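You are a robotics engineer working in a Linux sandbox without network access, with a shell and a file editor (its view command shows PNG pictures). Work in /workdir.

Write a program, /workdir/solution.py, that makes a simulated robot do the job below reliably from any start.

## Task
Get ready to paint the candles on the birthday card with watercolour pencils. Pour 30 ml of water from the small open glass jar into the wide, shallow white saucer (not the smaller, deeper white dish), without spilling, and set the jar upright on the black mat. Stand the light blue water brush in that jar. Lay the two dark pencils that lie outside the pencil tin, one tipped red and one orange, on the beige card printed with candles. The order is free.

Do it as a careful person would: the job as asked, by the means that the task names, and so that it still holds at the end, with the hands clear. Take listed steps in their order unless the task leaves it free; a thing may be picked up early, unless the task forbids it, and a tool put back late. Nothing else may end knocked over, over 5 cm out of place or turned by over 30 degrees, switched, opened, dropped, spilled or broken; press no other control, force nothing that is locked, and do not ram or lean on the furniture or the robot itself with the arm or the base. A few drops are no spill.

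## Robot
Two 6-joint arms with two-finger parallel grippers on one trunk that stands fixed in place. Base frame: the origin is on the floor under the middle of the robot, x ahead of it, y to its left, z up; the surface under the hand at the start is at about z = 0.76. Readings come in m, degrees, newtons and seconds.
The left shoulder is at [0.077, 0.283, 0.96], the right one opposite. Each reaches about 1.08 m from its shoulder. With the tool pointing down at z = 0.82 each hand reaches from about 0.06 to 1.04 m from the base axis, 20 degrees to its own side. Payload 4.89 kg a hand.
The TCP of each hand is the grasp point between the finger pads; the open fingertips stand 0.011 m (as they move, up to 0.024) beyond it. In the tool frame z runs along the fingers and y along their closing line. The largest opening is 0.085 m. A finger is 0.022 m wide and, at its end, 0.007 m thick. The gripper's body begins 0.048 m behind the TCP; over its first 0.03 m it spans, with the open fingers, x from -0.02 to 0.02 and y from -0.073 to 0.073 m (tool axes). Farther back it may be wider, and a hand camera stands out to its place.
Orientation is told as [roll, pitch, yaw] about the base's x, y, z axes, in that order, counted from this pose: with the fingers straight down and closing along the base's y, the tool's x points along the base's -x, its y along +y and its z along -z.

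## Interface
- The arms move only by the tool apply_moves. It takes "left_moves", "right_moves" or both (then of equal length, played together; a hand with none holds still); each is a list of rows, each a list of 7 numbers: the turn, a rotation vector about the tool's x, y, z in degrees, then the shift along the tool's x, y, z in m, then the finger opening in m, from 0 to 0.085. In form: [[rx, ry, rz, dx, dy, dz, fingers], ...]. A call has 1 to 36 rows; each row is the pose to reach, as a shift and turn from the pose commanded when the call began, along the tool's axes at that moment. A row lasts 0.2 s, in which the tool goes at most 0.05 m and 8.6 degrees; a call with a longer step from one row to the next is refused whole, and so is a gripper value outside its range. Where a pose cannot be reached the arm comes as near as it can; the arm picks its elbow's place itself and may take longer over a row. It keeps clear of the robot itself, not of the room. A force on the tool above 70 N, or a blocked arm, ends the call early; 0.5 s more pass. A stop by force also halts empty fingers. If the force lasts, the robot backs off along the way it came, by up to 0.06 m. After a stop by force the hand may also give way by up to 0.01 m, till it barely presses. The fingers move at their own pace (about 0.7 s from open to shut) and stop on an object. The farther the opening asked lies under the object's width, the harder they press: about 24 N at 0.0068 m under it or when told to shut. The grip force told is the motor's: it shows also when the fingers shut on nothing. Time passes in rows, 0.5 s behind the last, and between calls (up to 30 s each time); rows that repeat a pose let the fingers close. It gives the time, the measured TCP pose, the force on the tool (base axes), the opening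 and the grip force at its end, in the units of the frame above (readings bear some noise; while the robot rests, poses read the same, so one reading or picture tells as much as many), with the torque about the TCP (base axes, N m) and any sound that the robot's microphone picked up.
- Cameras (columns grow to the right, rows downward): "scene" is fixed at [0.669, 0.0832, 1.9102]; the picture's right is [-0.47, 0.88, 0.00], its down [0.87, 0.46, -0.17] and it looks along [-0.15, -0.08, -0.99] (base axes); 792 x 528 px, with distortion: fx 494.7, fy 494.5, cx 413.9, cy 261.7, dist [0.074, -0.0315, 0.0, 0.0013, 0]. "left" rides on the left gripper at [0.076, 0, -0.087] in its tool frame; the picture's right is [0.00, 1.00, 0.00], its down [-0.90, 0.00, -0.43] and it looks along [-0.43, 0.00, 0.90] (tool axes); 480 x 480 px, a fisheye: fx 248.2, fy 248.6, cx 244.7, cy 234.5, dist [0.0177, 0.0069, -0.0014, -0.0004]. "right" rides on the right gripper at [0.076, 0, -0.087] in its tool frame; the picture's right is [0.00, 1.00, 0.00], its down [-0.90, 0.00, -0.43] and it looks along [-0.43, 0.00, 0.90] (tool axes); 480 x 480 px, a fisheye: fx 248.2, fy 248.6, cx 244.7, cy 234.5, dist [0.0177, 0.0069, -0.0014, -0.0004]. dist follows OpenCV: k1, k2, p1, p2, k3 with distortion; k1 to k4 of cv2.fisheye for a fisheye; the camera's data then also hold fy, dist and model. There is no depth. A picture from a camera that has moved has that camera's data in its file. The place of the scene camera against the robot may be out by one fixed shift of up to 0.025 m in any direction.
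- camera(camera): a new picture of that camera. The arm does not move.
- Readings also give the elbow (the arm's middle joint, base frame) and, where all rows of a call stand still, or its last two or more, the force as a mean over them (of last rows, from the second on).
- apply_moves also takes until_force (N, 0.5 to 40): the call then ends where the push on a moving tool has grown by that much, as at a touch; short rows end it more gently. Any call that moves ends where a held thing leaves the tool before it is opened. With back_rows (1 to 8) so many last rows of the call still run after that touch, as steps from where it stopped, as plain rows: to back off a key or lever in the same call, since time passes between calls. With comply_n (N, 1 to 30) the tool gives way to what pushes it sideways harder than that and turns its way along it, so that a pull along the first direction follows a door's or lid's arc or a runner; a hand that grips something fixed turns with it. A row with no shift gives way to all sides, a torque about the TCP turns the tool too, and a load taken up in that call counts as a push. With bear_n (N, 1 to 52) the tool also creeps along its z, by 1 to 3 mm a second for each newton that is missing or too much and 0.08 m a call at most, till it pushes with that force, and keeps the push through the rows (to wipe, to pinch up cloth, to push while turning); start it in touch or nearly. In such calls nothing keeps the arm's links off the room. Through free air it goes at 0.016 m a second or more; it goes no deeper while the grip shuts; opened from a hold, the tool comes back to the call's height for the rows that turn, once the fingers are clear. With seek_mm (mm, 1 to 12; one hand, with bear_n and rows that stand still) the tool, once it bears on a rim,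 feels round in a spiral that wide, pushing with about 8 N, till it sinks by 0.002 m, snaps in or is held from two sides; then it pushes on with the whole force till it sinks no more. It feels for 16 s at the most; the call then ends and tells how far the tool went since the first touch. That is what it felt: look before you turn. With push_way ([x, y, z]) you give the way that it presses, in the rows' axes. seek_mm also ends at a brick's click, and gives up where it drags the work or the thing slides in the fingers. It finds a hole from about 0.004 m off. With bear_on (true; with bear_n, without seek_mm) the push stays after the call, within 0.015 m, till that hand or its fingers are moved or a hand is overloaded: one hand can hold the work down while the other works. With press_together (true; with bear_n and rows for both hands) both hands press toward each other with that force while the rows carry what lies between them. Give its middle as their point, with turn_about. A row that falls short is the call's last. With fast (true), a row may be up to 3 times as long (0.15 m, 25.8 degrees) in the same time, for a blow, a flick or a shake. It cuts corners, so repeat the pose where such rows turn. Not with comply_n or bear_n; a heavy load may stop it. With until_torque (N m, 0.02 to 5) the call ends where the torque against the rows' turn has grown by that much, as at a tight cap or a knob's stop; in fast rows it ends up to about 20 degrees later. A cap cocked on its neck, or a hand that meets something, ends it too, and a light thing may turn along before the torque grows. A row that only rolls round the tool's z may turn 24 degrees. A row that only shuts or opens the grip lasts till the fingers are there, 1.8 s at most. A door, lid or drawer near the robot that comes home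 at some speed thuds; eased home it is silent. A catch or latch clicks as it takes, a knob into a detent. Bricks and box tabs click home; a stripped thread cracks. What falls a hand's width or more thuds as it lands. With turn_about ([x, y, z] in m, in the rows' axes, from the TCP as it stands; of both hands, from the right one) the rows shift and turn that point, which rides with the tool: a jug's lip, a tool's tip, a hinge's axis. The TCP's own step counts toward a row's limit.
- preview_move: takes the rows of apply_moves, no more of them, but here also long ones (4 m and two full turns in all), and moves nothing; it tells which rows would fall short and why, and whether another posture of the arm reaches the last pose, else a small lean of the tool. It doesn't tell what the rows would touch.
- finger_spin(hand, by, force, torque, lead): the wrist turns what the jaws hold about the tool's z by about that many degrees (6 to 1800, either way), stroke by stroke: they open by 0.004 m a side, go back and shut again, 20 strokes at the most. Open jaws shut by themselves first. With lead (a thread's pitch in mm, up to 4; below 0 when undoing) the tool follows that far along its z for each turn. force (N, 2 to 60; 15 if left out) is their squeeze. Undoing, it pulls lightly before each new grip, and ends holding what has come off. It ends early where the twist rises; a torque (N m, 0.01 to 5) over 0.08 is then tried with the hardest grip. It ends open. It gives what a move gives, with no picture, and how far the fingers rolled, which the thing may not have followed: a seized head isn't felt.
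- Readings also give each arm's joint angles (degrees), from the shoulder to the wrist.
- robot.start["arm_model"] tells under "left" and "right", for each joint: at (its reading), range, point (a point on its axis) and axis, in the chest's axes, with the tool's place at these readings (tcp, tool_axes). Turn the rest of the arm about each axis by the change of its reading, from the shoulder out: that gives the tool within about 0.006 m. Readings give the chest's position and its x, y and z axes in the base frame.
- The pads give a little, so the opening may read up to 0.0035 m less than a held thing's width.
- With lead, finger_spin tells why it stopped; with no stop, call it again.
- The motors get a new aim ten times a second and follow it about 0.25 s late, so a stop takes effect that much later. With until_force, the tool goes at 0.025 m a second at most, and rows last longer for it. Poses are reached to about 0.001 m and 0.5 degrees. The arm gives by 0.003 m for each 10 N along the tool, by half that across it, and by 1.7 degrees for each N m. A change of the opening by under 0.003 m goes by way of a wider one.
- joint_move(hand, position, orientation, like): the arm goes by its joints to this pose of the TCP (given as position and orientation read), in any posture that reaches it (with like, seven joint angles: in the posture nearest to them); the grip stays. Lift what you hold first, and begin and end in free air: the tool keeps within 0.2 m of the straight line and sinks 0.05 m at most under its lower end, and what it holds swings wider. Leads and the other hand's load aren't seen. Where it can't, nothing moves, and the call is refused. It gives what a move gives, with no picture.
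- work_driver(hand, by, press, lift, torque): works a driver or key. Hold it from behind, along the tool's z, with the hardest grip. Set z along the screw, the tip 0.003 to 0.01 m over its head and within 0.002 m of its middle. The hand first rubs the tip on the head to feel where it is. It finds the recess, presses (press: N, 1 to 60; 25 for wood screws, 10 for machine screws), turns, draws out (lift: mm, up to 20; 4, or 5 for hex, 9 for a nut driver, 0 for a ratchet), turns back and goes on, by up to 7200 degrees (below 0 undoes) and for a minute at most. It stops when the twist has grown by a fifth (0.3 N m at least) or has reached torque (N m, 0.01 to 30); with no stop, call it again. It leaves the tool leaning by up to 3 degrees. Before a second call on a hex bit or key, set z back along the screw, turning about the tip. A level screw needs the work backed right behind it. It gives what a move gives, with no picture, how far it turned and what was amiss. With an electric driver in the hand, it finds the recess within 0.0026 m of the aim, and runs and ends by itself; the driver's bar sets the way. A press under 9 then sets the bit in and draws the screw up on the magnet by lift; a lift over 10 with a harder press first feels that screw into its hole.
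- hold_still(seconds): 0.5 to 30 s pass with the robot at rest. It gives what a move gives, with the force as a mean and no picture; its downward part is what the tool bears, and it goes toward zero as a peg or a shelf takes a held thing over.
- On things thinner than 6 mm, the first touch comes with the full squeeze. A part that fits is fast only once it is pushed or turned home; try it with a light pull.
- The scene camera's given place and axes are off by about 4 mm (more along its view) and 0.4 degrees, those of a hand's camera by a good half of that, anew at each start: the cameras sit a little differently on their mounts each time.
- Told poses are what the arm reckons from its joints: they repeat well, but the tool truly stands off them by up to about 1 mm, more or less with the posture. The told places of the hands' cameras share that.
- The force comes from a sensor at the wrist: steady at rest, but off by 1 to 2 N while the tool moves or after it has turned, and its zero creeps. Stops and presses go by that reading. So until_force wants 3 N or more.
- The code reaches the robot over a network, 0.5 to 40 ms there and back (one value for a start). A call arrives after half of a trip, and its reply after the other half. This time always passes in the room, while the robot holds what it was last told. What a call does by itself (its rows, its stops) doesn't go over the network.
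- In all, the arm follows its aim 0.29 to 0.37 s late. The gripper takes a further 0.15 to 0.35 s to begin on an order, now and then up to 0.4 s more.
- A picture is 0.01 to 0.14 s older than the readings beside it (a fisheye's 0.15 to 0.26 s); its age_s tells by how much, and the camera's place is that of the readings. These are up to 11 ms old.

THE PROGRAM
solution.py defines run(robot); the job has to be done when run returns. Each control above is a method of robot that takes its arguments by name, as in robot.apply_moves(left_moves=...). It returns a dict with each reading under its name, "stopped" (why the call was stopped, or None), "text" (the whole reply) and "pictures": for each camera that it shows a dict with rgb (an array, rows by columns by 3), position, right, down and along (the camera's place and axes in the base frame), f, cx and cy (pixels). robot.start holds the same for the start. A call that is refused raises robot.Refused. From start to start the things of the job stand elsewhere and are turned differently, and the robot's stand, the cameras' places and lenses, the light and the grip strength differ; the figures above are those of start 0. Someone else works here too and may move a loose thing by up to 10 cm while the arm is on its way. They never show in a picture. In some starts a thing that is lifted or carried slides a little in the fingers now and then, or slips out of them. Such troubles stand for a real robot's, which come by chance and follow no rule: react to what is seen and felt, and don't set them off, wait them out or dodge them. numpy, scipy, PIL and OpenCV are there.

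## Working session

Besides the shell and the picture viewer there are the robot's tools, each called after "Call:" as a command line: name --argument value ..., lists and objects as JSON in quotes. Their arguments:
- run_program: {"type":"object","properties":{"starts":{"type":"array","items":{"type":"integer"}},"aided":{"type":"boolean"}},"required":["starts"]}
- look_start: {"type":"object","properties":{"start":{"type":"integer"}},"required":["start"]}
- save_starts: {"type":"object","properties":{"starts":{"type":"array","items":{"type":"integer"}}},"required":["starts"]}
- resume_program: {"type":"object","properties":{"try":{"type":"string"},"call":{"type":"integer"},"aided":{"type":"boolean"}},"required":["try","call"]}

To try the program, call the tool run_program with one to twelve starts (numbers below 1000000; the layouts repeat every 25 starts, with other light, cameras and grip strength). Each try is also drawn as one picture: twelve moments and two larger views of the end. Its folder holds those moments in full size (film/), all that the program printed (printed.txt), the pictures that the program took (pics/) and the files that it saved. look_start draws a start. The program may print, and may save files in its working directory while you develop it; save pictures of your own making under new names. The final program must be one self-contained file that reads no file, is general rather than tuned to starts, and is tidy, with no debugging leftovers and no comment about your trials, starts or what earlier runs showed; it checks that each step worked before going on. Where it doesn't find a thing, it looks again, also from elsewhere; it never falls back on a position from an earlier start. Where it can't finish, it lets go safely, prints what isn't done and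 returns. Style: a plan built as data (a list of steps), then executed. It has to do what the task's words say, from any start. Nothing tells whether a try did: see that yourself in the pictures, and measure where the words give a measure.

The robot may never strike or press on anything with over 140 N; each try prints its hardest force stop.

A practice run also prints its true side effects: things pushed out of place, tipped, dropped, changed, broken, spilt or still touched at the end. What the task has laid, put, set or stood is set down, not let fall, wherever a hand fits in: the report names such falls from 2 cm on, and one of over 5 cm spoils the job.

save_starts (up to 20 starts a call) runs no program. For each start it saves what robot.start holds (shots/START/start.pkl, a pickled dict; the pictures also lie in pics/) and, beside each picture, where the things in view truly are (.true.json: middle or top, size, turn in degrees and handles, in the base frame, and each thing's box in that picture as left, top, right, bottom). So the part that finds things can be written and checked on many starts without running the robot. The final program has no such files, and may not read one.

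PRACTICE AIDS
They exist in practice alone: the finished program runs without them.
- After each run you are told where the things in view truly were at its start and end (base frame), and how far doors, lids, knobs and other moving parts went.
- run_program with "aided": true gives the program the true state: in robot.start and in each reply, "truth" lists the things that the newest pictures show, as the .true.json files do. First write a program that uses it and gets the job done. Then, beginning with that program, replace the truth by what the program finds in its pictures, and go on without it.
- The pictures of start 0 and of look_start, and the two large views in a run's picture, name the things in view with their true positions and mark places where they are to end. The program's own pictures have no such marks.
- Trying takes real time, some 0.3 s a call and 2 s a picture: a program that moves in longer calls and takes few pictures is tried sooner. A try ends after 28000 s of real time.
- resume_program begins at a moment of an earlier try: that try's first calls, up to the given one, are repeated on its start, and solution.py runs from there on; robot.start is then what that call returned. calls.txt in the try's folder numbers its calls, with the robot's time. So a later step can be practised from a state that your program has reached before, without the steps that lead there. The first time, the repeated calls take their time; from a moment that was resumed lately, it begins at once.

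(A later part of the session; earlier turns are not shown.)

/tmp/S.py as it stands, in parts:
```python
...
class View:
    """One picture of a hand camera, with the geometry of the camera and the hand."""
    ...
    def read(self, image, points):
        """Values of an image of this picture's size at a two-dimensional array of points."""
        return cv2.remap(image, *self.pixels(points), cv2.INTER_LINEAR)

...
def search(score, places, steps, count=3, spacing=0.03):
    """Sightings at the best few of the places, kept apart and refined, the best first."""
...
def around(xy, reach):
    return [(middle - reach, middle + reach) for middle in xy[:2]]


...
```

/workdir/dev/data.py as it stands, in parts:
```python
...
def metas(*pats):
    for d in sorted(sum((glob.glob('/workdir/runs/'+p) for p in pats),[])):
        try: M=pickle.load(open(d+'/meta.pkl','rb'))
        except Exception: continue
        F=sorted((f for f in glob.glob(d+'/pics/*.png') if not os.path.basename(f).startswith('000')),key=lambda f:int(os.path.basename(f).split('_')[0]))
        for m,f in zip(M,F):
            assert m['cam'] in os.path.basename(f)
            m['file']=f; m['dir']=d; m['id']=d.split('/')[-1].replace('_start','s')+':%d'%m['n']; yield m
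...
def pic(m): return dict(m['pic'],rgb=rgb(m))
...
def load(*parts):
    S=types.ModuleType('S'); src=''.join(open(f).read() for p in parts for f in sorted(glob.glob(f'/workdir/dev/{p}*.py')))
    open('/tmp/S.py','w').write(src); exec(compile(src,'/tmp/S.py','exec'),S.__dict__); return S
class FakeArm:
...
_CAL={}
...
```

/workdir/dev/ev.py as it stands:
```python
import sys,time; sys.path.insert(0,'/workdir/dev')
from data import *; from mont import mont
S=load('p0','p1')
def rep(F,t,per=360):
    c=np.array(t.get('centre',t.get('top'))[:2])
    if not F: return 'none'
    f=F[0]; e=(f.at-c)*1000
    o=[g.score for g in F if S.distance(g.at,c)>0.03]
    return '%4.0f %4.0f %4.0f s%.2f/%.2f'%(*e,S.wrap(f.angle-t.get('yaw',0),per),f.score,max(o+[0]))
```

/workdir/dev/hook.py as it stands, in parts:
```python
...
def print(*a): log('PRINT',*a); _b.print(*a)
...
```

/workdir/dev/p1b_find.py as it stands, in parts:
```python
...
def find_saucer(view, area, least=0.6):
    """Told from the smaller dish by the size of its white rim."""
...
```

View /workdir/v/m.png

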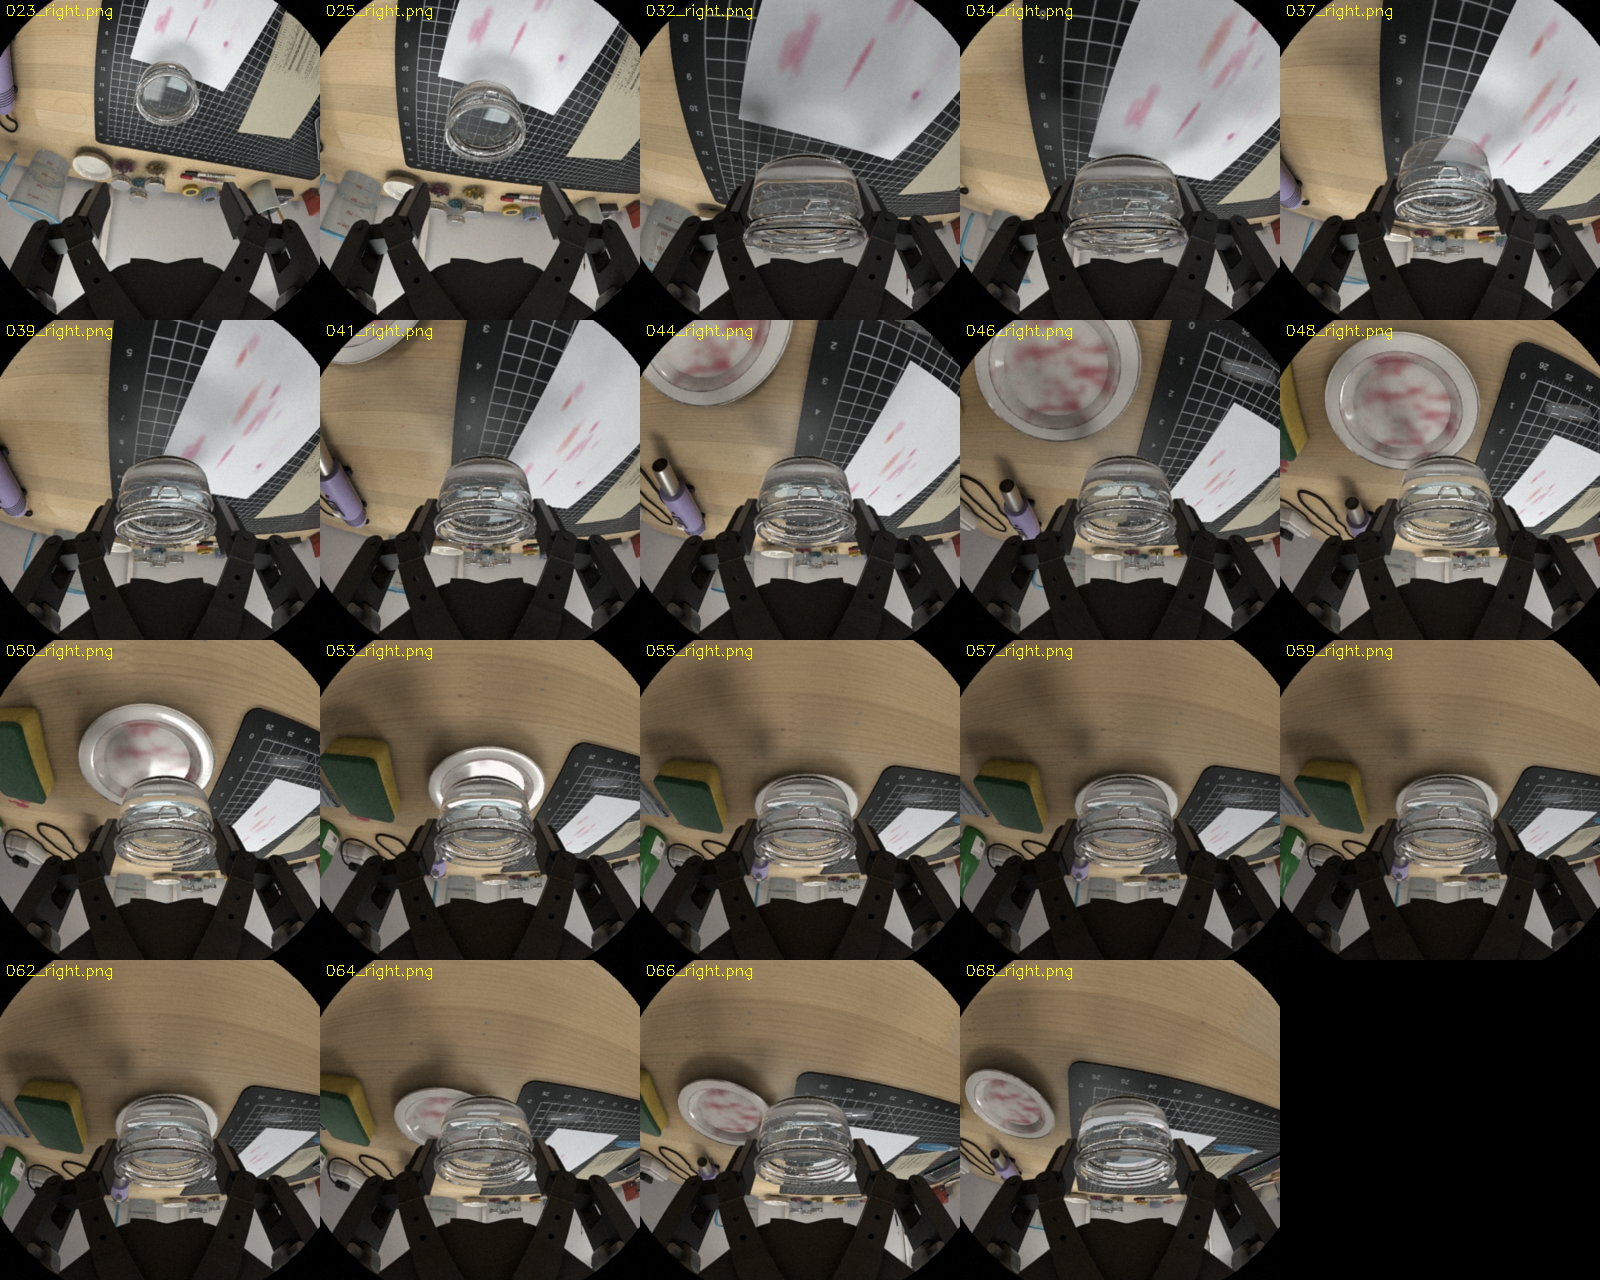

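```bash
cd /workdir && python - <<'E'
import pickle,glob
m=pickle.load(open('runs/028_start77/meta.pkl','rb'))
print(m[-1]['truth']['water jar']); print(m[-1]['truth']['mixing saucer'])
E
cat dev/e9.py; cat dev/lg.py; ls runs | sed 's/_start.*//' | uniq -c | tr '\n' ' '; grep -E "hold|pool|seat" runs/028_start77/log.txt | head -70
```

```text
{'name': 'water jar', 'centre': [0.672, 0.243, 0.788], 'size': [0.074, 0.084, 0.052], 'yaw': -14.0, 'tilt': 0, 'foot_top_z': [0.762, 0.814]}
{'name': 'mixing saucer', 'centre': [0.675, -0.24, 0.768], 'size': [0.116, 0.116, 0.017], 'yaw': -90.0, 'tilt': 0, 'foot_top_z': [0.759, 0.777]}


def run(robot):
    a=Arm(robot,'right'); a.opening=0.0
    a.move(a.pose._replace(at=np.array([0.45,0.0,0.92]))); a.move(a.pose._replace(pitch=85),spin=3); robot.hold_still(seconds=6); print(a.gap)
import sys,re,glob
for d in sorted(sum((glob.glob('/workdir/runs/'+p) for p in sys.argv[1:]),[])):
    print('==',d.split('/')[-1]); last=None
    for l in open(d+'/log.txt'):
        l=l.rstrip(); m=re.search(r'hold \S+ \[(.*)\] tilt (\d+) hand (\S+)',l)
        if m:
            v=[float(x) for x in m[1].split()]+[abs(float(m[2])-abs(float(m[3])))]
            if last is None or 'take_jar' in l or max(abs(a-b) for a,b in zip(v,last))>1.6: print(l); last=v
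            continue
        m=re.search(r'sight (\w+).* s(\S+) err (\d+)',l)
        if m:
            last=None
            if int(m[3])<(8 if m[1]=='mat' else 4) and float(m[2])>{'jar':0.38,'mat':0.65}.get(m[1],0.83): continue
        print(re.sub(r'the force on the tool changed by.*line, .*?\[','touch [',l)[:170])
      1 002       1 003       1 004       5 005       5 006       1 007       3 008       2 009       1 010       6 011       6 012       6 013       1 014       1 015       1 016       8 017       1 018       1 019       1 020       1 021       8 022       8 023      12 024       1 025       1 026      12 027      12 028      10 029  39  82.7  168   hold carry [ 2. -0.  3.] tilt 0 hand 0.0 gap 0.0725 y60 p-25
 39  82.7  168     seat [ 3. -1.  3.] p-25.5 r0.0 m0.76
 41  84.2  174   hold carry [ 2. -1.  4.] tilt 0 hand 0.2 gap 0.0725 y53 p-25
 43  85.7  181   hold carry [ 3. -0.  4.] tilt 0 hand 0.2 gap 0.0725 y46 p-25
 45  87.2  190   hold carry [2. 0. 4.] tilt 0 hand 0.1 gap 0.0725 y39 p-25
 47  88.8  197   hold carry [ 2. -1.  4.] tilt 0 hand 0.1 gap 0.0725 y32 p-25
 49  90.4  204   hold carry [ 3. -1.  4.] tilt 0 hand 0.1 gap 0.0725 y25 p-25
 51  91.9  211   hold carry [2. 0. 4.] tilt 0 hand -0.0 gap 0.0725 y18 p-25
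 53  93.5  220   hold carry [ 2. -0.  4.] tilt 0 hand -0.2 gap 0.0725 y11 p-25
 55  95.1  228   hold carry [3. 0. 3.] tilt 0 hand -0.2 gap 0.0725 y4 p-25
 57  96.6  237   hold carry [ 2. -0.  3.] tilt 0 hand -0.1 gap 0.0725 y-3 p-25
 59  98.2  249   hold carry [ 3. -0.  3.] tilt 0 hand -0.1 gap 0.0725 y0 p-25
 61  99.8  260   hold carry [ 2. -0.  4.] tilt 0 hand -0.2 gap 0.0725 y4 p-25
 63 103.2  280   hold tip_jar [3. 0. 4.] tilt 15 hand 15.1 gap 0.0725 y4 p-10
 65 106.6  329   hold tip_jar [ 2. -0.  4.] tilt 30 hand 30.0 gap 0.0725 y4 p5
 67 109.9  384   hold tip_jar [2. 0. 3.] tilt 39 hand 39.4 gap 0.0725 y4 p14
 69 113.3  466   hold tip_jar [ 3. -0.  3.] tilt 45 hand 44.8 gap 0.0725 y4 p20
 71 116.6  532   hold tip_jar [ 3. -0.  3.] tilt 50 hand 49.6 gap 0.0725 y4 p24
 73 120.3  583   hold pour_water [ 2. -0.  4.] tilt 50 hand 49.6 gap 0.0725 y4 p24
 75 122.7  619   hold tip_jar [3. 0. 4.] tilt 45 hand 44.9 gap 0.0725 y4 p20
 77 125.5  659   hold tip_jar [2. 0. 4.] tilt 32 hand 32.5 gap 0.0725 y4 p7
 79 128.1  697   hold tip_jar [ 3. -1.  4.] tilt 16 hand 16.5 gap 0.0725 y4 p-9
 81 130.7  715   hold tip_jar [3. 0. 3.] tilt 0 hand -0.1 gap 0.0725 y4 p-25
 83 132.3  723   hold carry [3. 0. 3.] tilt 0 hand -0.4 gap 0.0725 y7 p-26
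 85 133.9  729   hold carry [ 2. -1.  4.] tilt 0 hand -0.0 gap 0.0725 y10 p-25
 87 135.4  738   hold carry [ 2. -1.  3.] tilt 0 hand -0.3 gap 0.0725 y14 p-26
 89 137.1  745   hold carry [ 3. -1.  3.] tilt 0 hand -0.0 gap 0.0725 y17 p-25
 91 138.6  752   hold carry [ 3. -0.  3.] tilt 0 hand -0.2 gap 0.0725 y20 p-25
 93 140.2  758   hold carry [3. 0. 4.] tilt 0 hand 0.1 gap 0.0725 y24 p-25
 95 141.8  765   hold carry [ 2. -0.  4.] tilt 0 hand -0.1 gap 0.0725 y27 p-25
 97 143.4  773   hold carry [ 2. -0.  4.] tilt 0 hand 0.1 gap 0.0725 y30 p-25
 99 145.0  780   hold carry [ 3. -1.  4.] tilt 0 hand -0.2 gap 0.0725 y33 p-25
101 146.6  787   hold carry [2. 0. 4.] tilt 0 hand 0.1 gap 0.0725 y37 p-25
103 148.1  793   hold carry [ 3. -0.  4.] tilt 0 hand 0.0 gap 0.0725 y40 p-25
109 160.4  820 pool 41.63
118 176.0  856   hold carry [1. 0. 4.] tilt 0 hand 0.0 gap 0.0728 y60 p-25
120 177.6  862   hold carry [1. 0. 4.] tilt 0 hand 0.1 gap 0.0728 y55 p-25
120 177.6  862     seat [ 2. -0.  4.] p-23.2 r0.2 m0.76
122 179.2  867   hold carry [ 1. -0.  4.] tilt 1 hand 0.8 gap 0.0728 y50 p-24
124 180.8  873   hold carry [ 1. -0.  4.] tilt 1 hand 1.0 gap 0.0728 y45 p-24
126 182.4  879   hold carry [ 1. -1.  4.] tilt 1 hand 0.9 gap 0.0728 y40 p-24
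128 183.9  886   hold carry [ 1. -0.  4.] tilt 1 hand 1.0 gap 0.0728 y34 p-24
130 185.6  892   hold carry [ 1. -0.  4.] tilt 1 hand 0.8 gap 0.0728 y30 p-24
132 187.2  897   hold carry [2. 0. 5.] tilt 1 hand 0.6 gap 0.0728 y24 p-24
134 188.9  903   hold carry [ 1. -1.  4.] tilt 0 hand 0.2 gap 0.0728 y19 p-25
136 190.6  911   hold carry [2. 0. 4.] tilt 0 hand 0.4 gap 0.0728 y14 p-25
138 192.1  918   hold carry [ 1. -0.  4.] tilt 0 hand 0.3 gap 0.0728 y10 p-25
140 193.8  924   hold carry [ 1. -0.  4.] tilt 0 hand 0.2 gap 0.0728 y4 p-25
142 197.3  934   hold tip_jar [1. 0. 4.] tilt 15 hand 15.2 gap 0.0728 y4 p-10
144 200.7  963   hold tip_jar [1. 0. 4.] tilt 30 hand 30.2 gap 0.0728 y4 p5
146 204.2  995   hold tip_jar [1. 0. 4.] tilt 41 hand 41.4 gap 0.0728 y4 p16
148 207.6 1024   hold tip_jar [ 1. -0.  4.] tilt 47 hand 46.6 gap 0.0728 y4 p22
150 211.1 1064   hold tip_jar [ 1. -0.  4.] tilt 52 hand 52.4 gap 0.0728 y4 p27
152 214.8 1112   hold pour_water [ 1. -0.  4.] tilt 52 hand 52.4 gap 0.0728 y4 p27
154 217.4 1147   hold tip_jar [1. 0. 4.] tilt 47 hand 47.2 gap 0.0728 y4 p22
156 220.5 1187   hold tip_jar [1. 0. 4.] tilt 34 hand 34.4 gap 0.0728 y4 p9
158 223.2 1213   hold tip_jar [ 1. -0.  4.] tilt 17 hand 17.5 gap 0.0728 y4 p-8
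160 225.9 1230   hold tip_jar [ 1. -0.  4.] tilt 0 hand 0.4 gap 0.0728 y4 p-25
162 227.6 1244   hold carry [1. 0. 4.] tilt 0 hand 0.4 gap 0.0728 y8 p-25
164 229.2 1252   hold carry [1. 0. 4.] tilt 0 hand 0.4 gap 0.0728 y11 p-25
166 230.8 1257   hold carry [ 1. -0.  5.] tilt 0 hand 0.5 gap 0.0728 y14 p-25
168 232.4 1262   hold carry [ 1. -0.  4.] tilt 0 hand 0.1 gap 0.0728 y17 p-25
170 234.1 1267   hold carry [1. 0. 4.] tilt 0 hand 0.1 gap 0.0728 y20 p-25
172 235.7 1273   hold carry [ 1. -1.  4.] tilt 0 hand 0.2 gap 0.0728 y24 p-25
174 237.3 1279   hold carry [ 1. -0.  4.] tilt 0 hand 0.6 gap 0.0728 y27 p-24
176 239.0 1285   hold carry [ 2. -1.  5.] tilt 1 hand 0.7 gap 0.0728 y30 p-24
178 240.5 1290   hold carry [ 1. -0.  4.] tilt 0 hand 0.4 gap 0.0728 y33 p-25
180 242.2 1296   hold carry [ 1. -0.  4.] tilt 0 hand 0.2 gap 0.0728 y37 p-25
182 243.8 1301   hold carry [ 1. -0.  4.] tilt 0 hand 0.5 gap 0.0728 y40 p-25
188 256.1 1322 pool 43.94
```

```bash
cd /workdir && cat > dev/t_pour.py <<'E'
import glob,re,sys,numpy as np
R=[]
for d in sorted(glob.glob('runs/0[12]*')):
    try: L=open(d+'/log.txt').read().split('\n')
    except: continue
    mx=None; seats=[]; arm=''
    for l in L:
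        m=re.search(r'hold (\S+) \[(.*)\] tilt (\d+) hand (\S+) gap (\S+) y(\S+)',l)
        if m and (mx is None or float(m[4])>=mx[1]) : mx=(int(m[3]),float(m[4]),float(m[5]),float(m[6]),m[2])
        m=re.search(r'seat \[.*\] p(\S+) r(\S+) m(\S+)',l)
        if m: seats.append(m[1])
        m=re.search(r'pool (\S+)',l)
        if m and mx:
            r=float(m[1]); ml=np.interp(r,[32,40.8,43,47],[0,23.5,30,41])
            print(d[5:],mx,'pool',r,'ml %.1f'%ml,'resid %.1f'%(ml-30-(mx[1]-49.7)*1.77),seats[:8]); R.append((mx[0],mx[1],ml)); mx=None; seats=[]
R=np.array(R); k=np.abs(R[:,0]-R[:,1])<1.5
p=np.polyfit(R[k,1]-49.7,R[k,2],1); print(p,np.std(R[k,2]-np.polyval(p,R[k,1]-49.7)),k.sum(),len(k))
E
python dev/t_pour.py
```

```text
013_start28 (51, 51.4, 0.0733, -0.0, '1. 1. 2.') pool 42.94 ml 29.8 resid -3.2 ['-23.5']
013_start31 (50, 50.0, 0.0737, -2.0, ' 0. -0.  4.') pool 42.69 ml 29.1 resid -1.4 ['-24.2', '-26.0', '-26.5', '-27.2', '-36.2', '-31.8', '-38.8', '-22.8']
013_start36 (45, 44.8, 0.0736, 22.0, '2. 0. 5.') pool 40.13 ml 21.7 resid 0.4 ['-23.8', '-25.2', '-23.8', '-25.5']
013_start37 (53, 53.2, 0.0736, 5.0, ' 1. -0.  5.') pool 44.56 ml 34.3 resid -1.9 []
013_start38 (48, 47.1, 0.0736, -0.0, '2. 0. 5.') pool 40.81 ml 23.5 resid -1.9 ['-25.5']
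013_start43 (50, 50.1, 0.0736, 9.0, '-2.  0.  4.') pool 44.0 ml 32.8 resid 2.0 ['-38.0', '-24.2', '-37.8', '-39.2', '-41.2', '-25.0', '-41.2', '-25.2']
017_start11 (51, 51.1, 0.0736, 22.0, ' 1. -0.  5.') pool 44.56 ml 34.3 resid 1.8 ['-23.2']
017_start12 (50, 50.4, 0.0737, 5.0, '2. 0. 4.') pool 42.44 ml 28.3 resid -2.9 ['-25.0']
017_start13 (52, 51.2, 0.0737, -0.0, '-0. -0.  5.') pool 44.69 ml 34.6 resid 2.0 ['-25.2']
017_start14 (51, 51.1, 0.0736, 4.0, ' 4. -0.  5.') pool 43.44 ml 31.2 resid -1.3 ['-25.2', '-24.4']
017_start18 (51, 51.2, 0.0736, 9.0, ' 1. -0.  3.') pool 43.31 ml 30.9 resid -1.8 ['-44.0', '-44.0', '-44.0', '-44.0', '-44.0', '-44.0', '-44.0', '-44.0']
017_start19 (51, 51.2, 0.0736, -22.0, ' 2. -0.  4.') pool 43.44 ml 31.2 resid -1.4 []
017_start3 (51, 50.8, 0.0736, -1.0, ' 2. -0.  4.') pool 43.75 ml 32.1 resid 0.1 []
017_start6 (51, 51.2, 0.0732, -2.0, ' 3. -0.  4.') pool 43.63 ml 31.7 resid -0.9 ['-38.0', '-38.0', '-38.0', '-38.0', '-38.0', '-38.0', '-38.0', '-38.0']
022_start25 (51, 50.3, 0.0724, -0.0, '2. 0. 4.') pool 43.06 ml 30.2 resid -0.9 ['-24.5']
022_start27 (50, 50.1, 0.0724, 4.0, '0. 1. 4.') pool 42.63 ml 28.9 resid -1.8 []
022_start29 (51, 51.5, 0.0729, -1.0, '-1.  0.  3.') pool 43.88 ml 32.4 resid -0.8 []
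022_start30 (51, 50.7, 0.0736, 4.0, ' 1. -0.  4.') pool 44.13 ml 33.1 resid 1.3 ['-23.8']
022_start32 (51, 50.8, 0.0733, -5.0, ' 2. -1.  4.') pool 42.81 ml 29.4 resid -2.5 ['-23.8']
022_start40 (50, 51.3, 0.0735, -1.0, '-1.  0.  3.') pool 43.63 ml 31.7 resid -1.1 ['-24.8', '-23.1']
022_start44 (51, 51.3, 0.0729, -21.0, ' 2. -0.  3.') pool 43.63 ml 31.7 resid -1.1 ['-25.0', '-23.8', '-21.4', '-24.8']
023_start27 (50, 50.3, 0.0724, 4.0, '-0.  0.  4.') pool 43.75 ml 32.1 resid 1.0 []
023_start29 (50, 50.1, 0.0736, -1.0, '-0.  0.  5.') pool 43.19 ml 30.5 resid -0.2 ['-23.8']
023_start30 (50, 50.2, 0.0736, 4.0, '3. 0. 4.') pool 42.63 ml 28.9 resid -2.0 ['-25.0', '-24.8']
023_start34 (50, 50.3, 0.0735, 10.0, '2. 1. 4.') pool 43.38 ml 31.0 resid -0.0 ['-25.5']
023_start35 (51, 50.6, 0.0739, 4.0, '3. 0. 5.') pool 43.06 ml 30.2 resid -1.4 ['-25.0']
023_start36 (50, 50.0, 0.0736, 22.0, ' 0. -0.  5.') pool 42.63 ml 28.9 resid -1.6 ['-23.5', '-25.8']
023_start41 (51, 50.4, 0.0733, 4.0, ' 2. -0.  5.') pool 43.31 ml 30.9 resid -0.4 ['-25.0', '-25.8', '-25.5', '-27.5']
023_start44 (51, 50.9, 0.0736, -22.0, ' 2. -1.  4.') pool 44.19 ml 33.3 resid 1.1 []
024_start15 (50, 50.2, 0.0737, -0.0, '1. 0. 3.') pool 44.38 ml 33.8 resid 2.9 ['-24.5']
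024_start26 (50, 51.3, 0.0732, 13.0, '0. 1. 2.') pool 43.06 ml 30.2 resid -2.7 ['-23.8', '-20.6']
024_start39 (50, 50.1, 0.0737, 5.0, ' 3. -0.  4.') pool 43.13 ml 30.4 resid -0.4 ['-25.2']
024_start42 (50, 50.4, 0.0736, -44.0, '2. 1. 4.') pool 43.06 ml 30.2 resid -1.1 ['-25.5']
024_start50 (51, 50.1, 0.0724, -0.0, ' 3. -0.  4.') pool 43.69 ml 31.9 resid 1.2 ['-25.5']
024_start51 (51, 50.7, 0.0735, 13.0, '-0.  0.  6.') pool 43.38 ml 31.0 resid -0.7 []
024_start52 (51, 50.7, 0.0724, 4.0, ' 1. -0.  4.') pool 43.31 ml 30.9 resid -0.9 []
024_start53 (51, 50.9, 0.0737, -1.0, '0. 0. 4.') pool 43.38 ml 31.0 resid -1.1 ['-23.0', '-23.2']
024_start54 (50, 50.0, 0.0735, -1.0, ' 1. -1.  4.') pool 43.06 ml 30.2 resid -0.4 []
024_start55 (50, 50.2, 0.0736, 4.0, ' 1. -0.  4.') pool 43.56 ml 31.5 resid 0.7 []
024_start66 (51, 50.7, 0.0732, 4.0, ' 3. -0.  5.') pool 43.63 ml 31.7 resid -0.0 ['-24.2']
024_start69 (50, 50.2, 0.0734, -52.0, ' 2. -0.  4.') pool 43.0 ml 30.0 resid -0.9 []
028_start75 (49, 49.5, 0.0728, -0.0, ' 3. -1.  4.') pool 43.25 ml 30.7 resid 1.0 ['-25.2', '-25.0']
028_start76 (50, 50.3, 0.0735, 13.0, '0. 0. 4.') pool 43.31 ml 30.9 resid -0.2 []
028_start77 (50, 49.6, 0.0725, 4.0, ' 2. -0.  4.') pool 41.63 ml 26.0 resid -3.9 ['-25.5']
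028_start77 (52, 52.4, 0.0728, 4.0, ' 1. -0.  4.') pool 43.94 ml 32.6 resid -2.2 ['-23.2']
028_start78 (50, 50.0, 0.0736, -0.0, '2. 0. 4.') pool 40.63 ml 23.0 resid -7.5 ['-23.8', '-22.9', '-23.9', '-24.4', '-26.9', '-22.9', '-25.2', '-26.7']
028_start78 (53, 53.1, 0.0729, -0.0, '1. 0. 3.') pool 42.81 ml 29.4 resid -6.6 ['-22.8']
028_start79 (50, 50.2, 0.0736, -1.0, ' 2. -0.  4.') pool 43.31 ml 30.9 resid -0.0 []
028_start80 (49, 49.6, 0.0728, 5.0, ' 2. -0.  4.') pool 42.38 ml 28.2 resid -1.7 ['-25.0']
028_start82 (50, 49.7, 0.0731, -6.0, '2. 0. 4.') pool 42.19 ml 27.6 resid -2.4 ['-24.8']
028_start83 (50, 49.4, 0.0757, -2.0, '1. 0. 5.') pool 42.81 ml 29.4 resid -0.0 ['-25.2']
028_start84 (50, 49.6, 0.0737, 10.0, ' 2. -0.  3.') pool 42.63 ml 28.9 resid -0.9 []
028_start85 (50, 49.7, 0.0725, 4.0, '1. 0. 4.') pool 42.44 ml 28.3 resid -1.7 ['-25.0', '-24.8', '-25.6', '-20.6', '-22.1', '-22.9', '-24.1', '-23.1']
028_start87 (50, 49.9, 0.0736, 5.0, ' 2. -1.  5.') pool 42.19 ml 27.6 resid -2.7 []
028_start88 (50, 49.9, 0.0748, -1.0, '1. 0. 4.') pool 43.56 ml 31.5 resid 1.2 ['-25.5', '-25.0', '-25.8']
[ 1.47627922 29.26772025] 1.8175128287576734 55 55
```

```bash
cd /workdir && cat dev/data.py dev/stub.py dev/show.py; cat runs/029_start20/pics/021_right.json; cat dev/t_sb.py | head -40
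```

```text
import pickle,glob,cv2,numpy as np,os
def metas(*pats):
    for d in sorted(sum((glob.glob('/workdir/runs/'+p) for p in pats),[])):
        try: M=pickle.load(open(d+'/meta.pkl','rb'))
        except Exception: continue
        F=sorted((f for f in glob.glob(d+'/pics/*.png') if not os.path.basename(f).startswith('000')),key=lambda f:int(os.path.basename(f).split('_')[0]))
        for m,f in zip(M,F):
            assert m['cam'] in os.path.basename(f)
            m['file']=f; m['dir']=d; m['id']=d.split('/')[-1].replace('_start','s')+':%d'%m['n']; yield m
def rgb(m): return np.ascontiguousarray(cv2.imread(m['file'])[...,::-1])
def pic(m): return dict(m['pic'],rgb=rgb(m))
import json,types,sys
from scipy.spatial.transform import Rotation
def shots():
    for i in range(20):
        d=pickle.load(open(f'/workdir/shots/{i}/start.pkl','rb')); T={}
        for c in ('scene','left','right'):
            for t in json.load(open(f'/workdir/shots/{i}/pics/000_{c}.true.json'))['things']:
                if t['name']!='craft mat' or 'top' in t: T.setdefault(t['name'],t)
        for c in ('left','right','scene'):
            yield dict(id=f'shot{i}{c[0]}',cam=c,tag='shot' if c!='scene' else 'scene',truth=T,file=f'/workdir/shots/{i}/pics/000_{c}.png',dir=f'shot{i}',n=0,
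                reading={k:v for k,v in d.items() if k.startswith(c+'_')},pic={k:v for k,v in d['pictures'][c].items() if k!='rgb'})
def load(*parts):
    S=types.ModuleType('S'); src=''.join(open(f).read() for p in parts for f in sorted(glob.glob(f'/workdir/dev/{p}*.py')))
    open('/tmp/S.py','w').write(src); exec(compile(src,'/tmp/S.py','exec'),S.__dict__); return S
class FakeArm:
    def __init__(s,m,wb=(1,1,1),off=np.zeros(3)):
        s.side=c=m['cam']; s.reading=r=m['reading']; s.gap=r[c+'_finger_gap']; s.white_balance=np.float32(wb); s.camera_offset=off
    def measured(s):
        return np.array(s.reading[s.side+'_position']),Rotation.from_euler('xyz',s.reading[s.side+'_orientation'],degrees=True).as_matrix()@np.diag([-1.,1,-1])

_CAL={}
def views(S,M):
    """yield (m, view) with calibration from the same run's mid picture"""
    M=list(M)
    for m in M:
        if m['cam']=='scene': continue
        k=(m['dir'],m['cam'])
        if k not in _CAL:
            if m['tag']=='shot':
                v=S.View(pic(m),FakeArm(m)); g=S.colour_gains(v); _CAL[k]=(g if abs(np.log(g[0]/g[2]))<0.16 else np.ones(3),np.zeros(3))
            else:
                ref=[r for r in metas(os.path.basename(m['dir'])) if r['cam']==m['cam']]; ref=ref[1:3] if os.path.basename(m['dir'])<'009' else ref[0:2]
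                v=[S.View(pic(r),FakeArm(r)) for r in ref]; _CAL[k]=(S.colour_gains(v[0]),S.camera_shift(v))
        yield m,S.View(pic(m),FakeArm(m,*_CAL[k]))
def old(d):
    for f in sorted(glob.glob(f'/workdir/runs/{d}/*.pkl')):
        r=pickle.load(open(f,'rb'))
        if 'right' not in r['pictures']: continue
        p=r['pictures']['right']; C=np.array([p['right'],p['down'],p['along']]).T; a=np.radians(25.45)
        Q=C@np.array([[0,1,0],[-np.cos(a),0,-np.sin(a)],[-np.sin(a),0,np.cos(a)]]); tcp=np.array(p['position'])-Q@[0.076,0,-0.0863]
        m=dict(cam='right',id=d+f[-16:],tag=os.path.basename(f).split('_')[1].split('.')[0],truth={t['name']:t for t in r['truth']},
               reading=dict(right_position=tcp,right_finger_gap=0.073,right_orientation=Rotation.from_matrix(Q@np.diag([-1.,1,-1])).as_euler('xyz',degrees=True)))
        yield m,p


def water_in_jar(view,jar): return 70.0
def saucer_past_jar(view,pose,saucer): return Sighting(np.array(TRUTH['mixing saucer']['centre'][:2]),0,1)
class JarWatch:
    def __init__(s,view,pose,foot): s.foot,s.pitch=foot,pose.pitch
    def update(s,view):
        Q=view.tool_axes; y,p=bearing(Q[:,1])-90,bearing([-Q[2,2],Q[2,0]]); T=TRUTH['water jar']
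        if p-s.pitch>8 and abs(T['tilt']-(p-s.pitch))>1.2: s.pitch=p-T['tilt']
        f=(np.array(T['centre'])-view.tcp)@turn(y,p-s.pitch)-[0,0,0.026]; f[1]=0
        if distance(f,s.foot)>0.002: s.foot=f
        return s.foot,s.pitch
import sys; sys.path.insert(0,'/workdir/dev')
from data import *; from mont import mont
M=[]
for a in sys.argv[1:]:
    if '_' in a: A=list(metas(a))
    else: M+=[m for m in A if str(m['n'])==a or m['tag']==a]
mont([rgb(m) for m in M],'/workdir/v/m.png',3 if len(M)!=4 and len(M)!=2 else 2,[m['id']+' '+str(m['tag']) for m in M])
{"position": [0.6238, -0.1617, 0.9767], "right": [-0.2095, 0.9778, -0.0004], "down": [0.6239, 0.1341, 0.7699], "along": [0.753, 0.1611, -0.6381], "f": 248.2, "cx": 244.7, "cy": 234.5, "fy": 248.6, "dist": [0.0177, 0.0069, -0.0014, -0.0004], "model": "fisheye", "age_s": 0.184}from ev import *
for m,v in views(S,(m for m in metas('022_start44','023*') if 'brush_is_in_jar' in m['stack'][:4] and 'survey' not in m['stack'])):
    T=m['truth']; c=np.array(T['water jar']['centre'][:2]); J=S.find_jar(v,S.around(c,0.02))
    if not J: print(m['id'],'no jar'); continue
    jar=J[0]; b=np.array(T['water brush']['centre'])
    angle, aside, back, slope = S.grid(np.arange(0, 360, 3), [-0.008, -0.004, 0, 0.004, 0.008], [0.022, 0.027, 0.032],[37, 40, 43, 46]).T
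    butts = jar.at + (aside * S.heading(angle + 90) - back * S.heading(angle)).T
    sc = S.brush_score(v, 0.0)(np.column_stack([butts, angle, S.MAT_Z + 0.0125 + 0 * back, slope])); k=sc.argmax()
    if b[2]>0.8 or sc[k]>0.3: print(m['id'],'IN' if b[2]>0.8 else 'out','%.2f'%sc[k],angle[k],round(S.bearing(b[:2]-c)),'jar %.2f'%jar.score)
```

```bash
cd /workdir && cat dev/ev.py && cat > dev/t_gauge0.py <<'E'
from ev import *
import re
out=[]
for d in sorted(glob.glob('/workdir/runs/01[37]*')+glob.glob('/workdir/runs/02[23478]*')):
    L=open(d+'/log.txt').read().split('\n'); mx=None; want={}
    for l in L:
        m=re.search(r'hold (\S+) \[(.*)\] tilt (\d+) hand (\S+) gap (\S+) y(\S+)',l)
        if m and (mx is None or float(m[4])>=mx[1]) : mx=(int(m[3]),float(m[4]))
        m=re.search(r'^ *(\d+) .* pool (\S+)',l)
        if m: want[int(m[1])]=(mx,float(m[2])); mx=None
    for m,v in views(S,(m for m in metas(os.path.basename(d)) if m['n'] in want)):
        out.append((m,data._CAL[(m['dir'],m['cam'])] if 'data' in globals() else sys.modules['data']._CAL[(m['dir'],m['cam'])],want[m['n']]))
pickle.dump(out,open('/workdir/dev/gauge.pkl','wb')); print(len(out))
ims=[]
for m,cal,w in out[::5][:12]:
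    v=S.View(pic(m),FakeArm(m,*cal)); s=S.find_saucer(v,S.around(v.tcp,0.15))[0]
    x,y=np.mgrid[-0.065:0.065:0.0003,-0.065:0.065:0.0003]
    ims.append(np.uint8(np.clip(v.read(v.rgb,np.dstack([x+s.at[0],y+s.at[1],0*x+S.TABLE_Z+0.0115])),0,255)))
cv2.imwrite('/workdir/v/m.png',np.vstack([np.hstack(ims[i:i+4]) for i in (0,4,8)])[...,::-1])
E
cd dev && python t_gauge0.py
```

```text
import sys,time; sys.path.insert(0,'/workdir/dev')
from data import *; from mont import mont
S=load('p0','p1')
def rep(F,t,per=360):
    c=np.array(t.get('centre',t.get('top'))[:2])
    if not F: return 'none'
    f=F[0]; e=(f.at-c)*1000
    o=[g.score for g in F if S.distance(g.at,c)>0.03]
    return '%4.0f %4.0f %4.0f s%.2f/%.2f'%(*e,S.wrap(f.angle-t.get('yaw',0),per),f.score,max(o+[0]))
68
```

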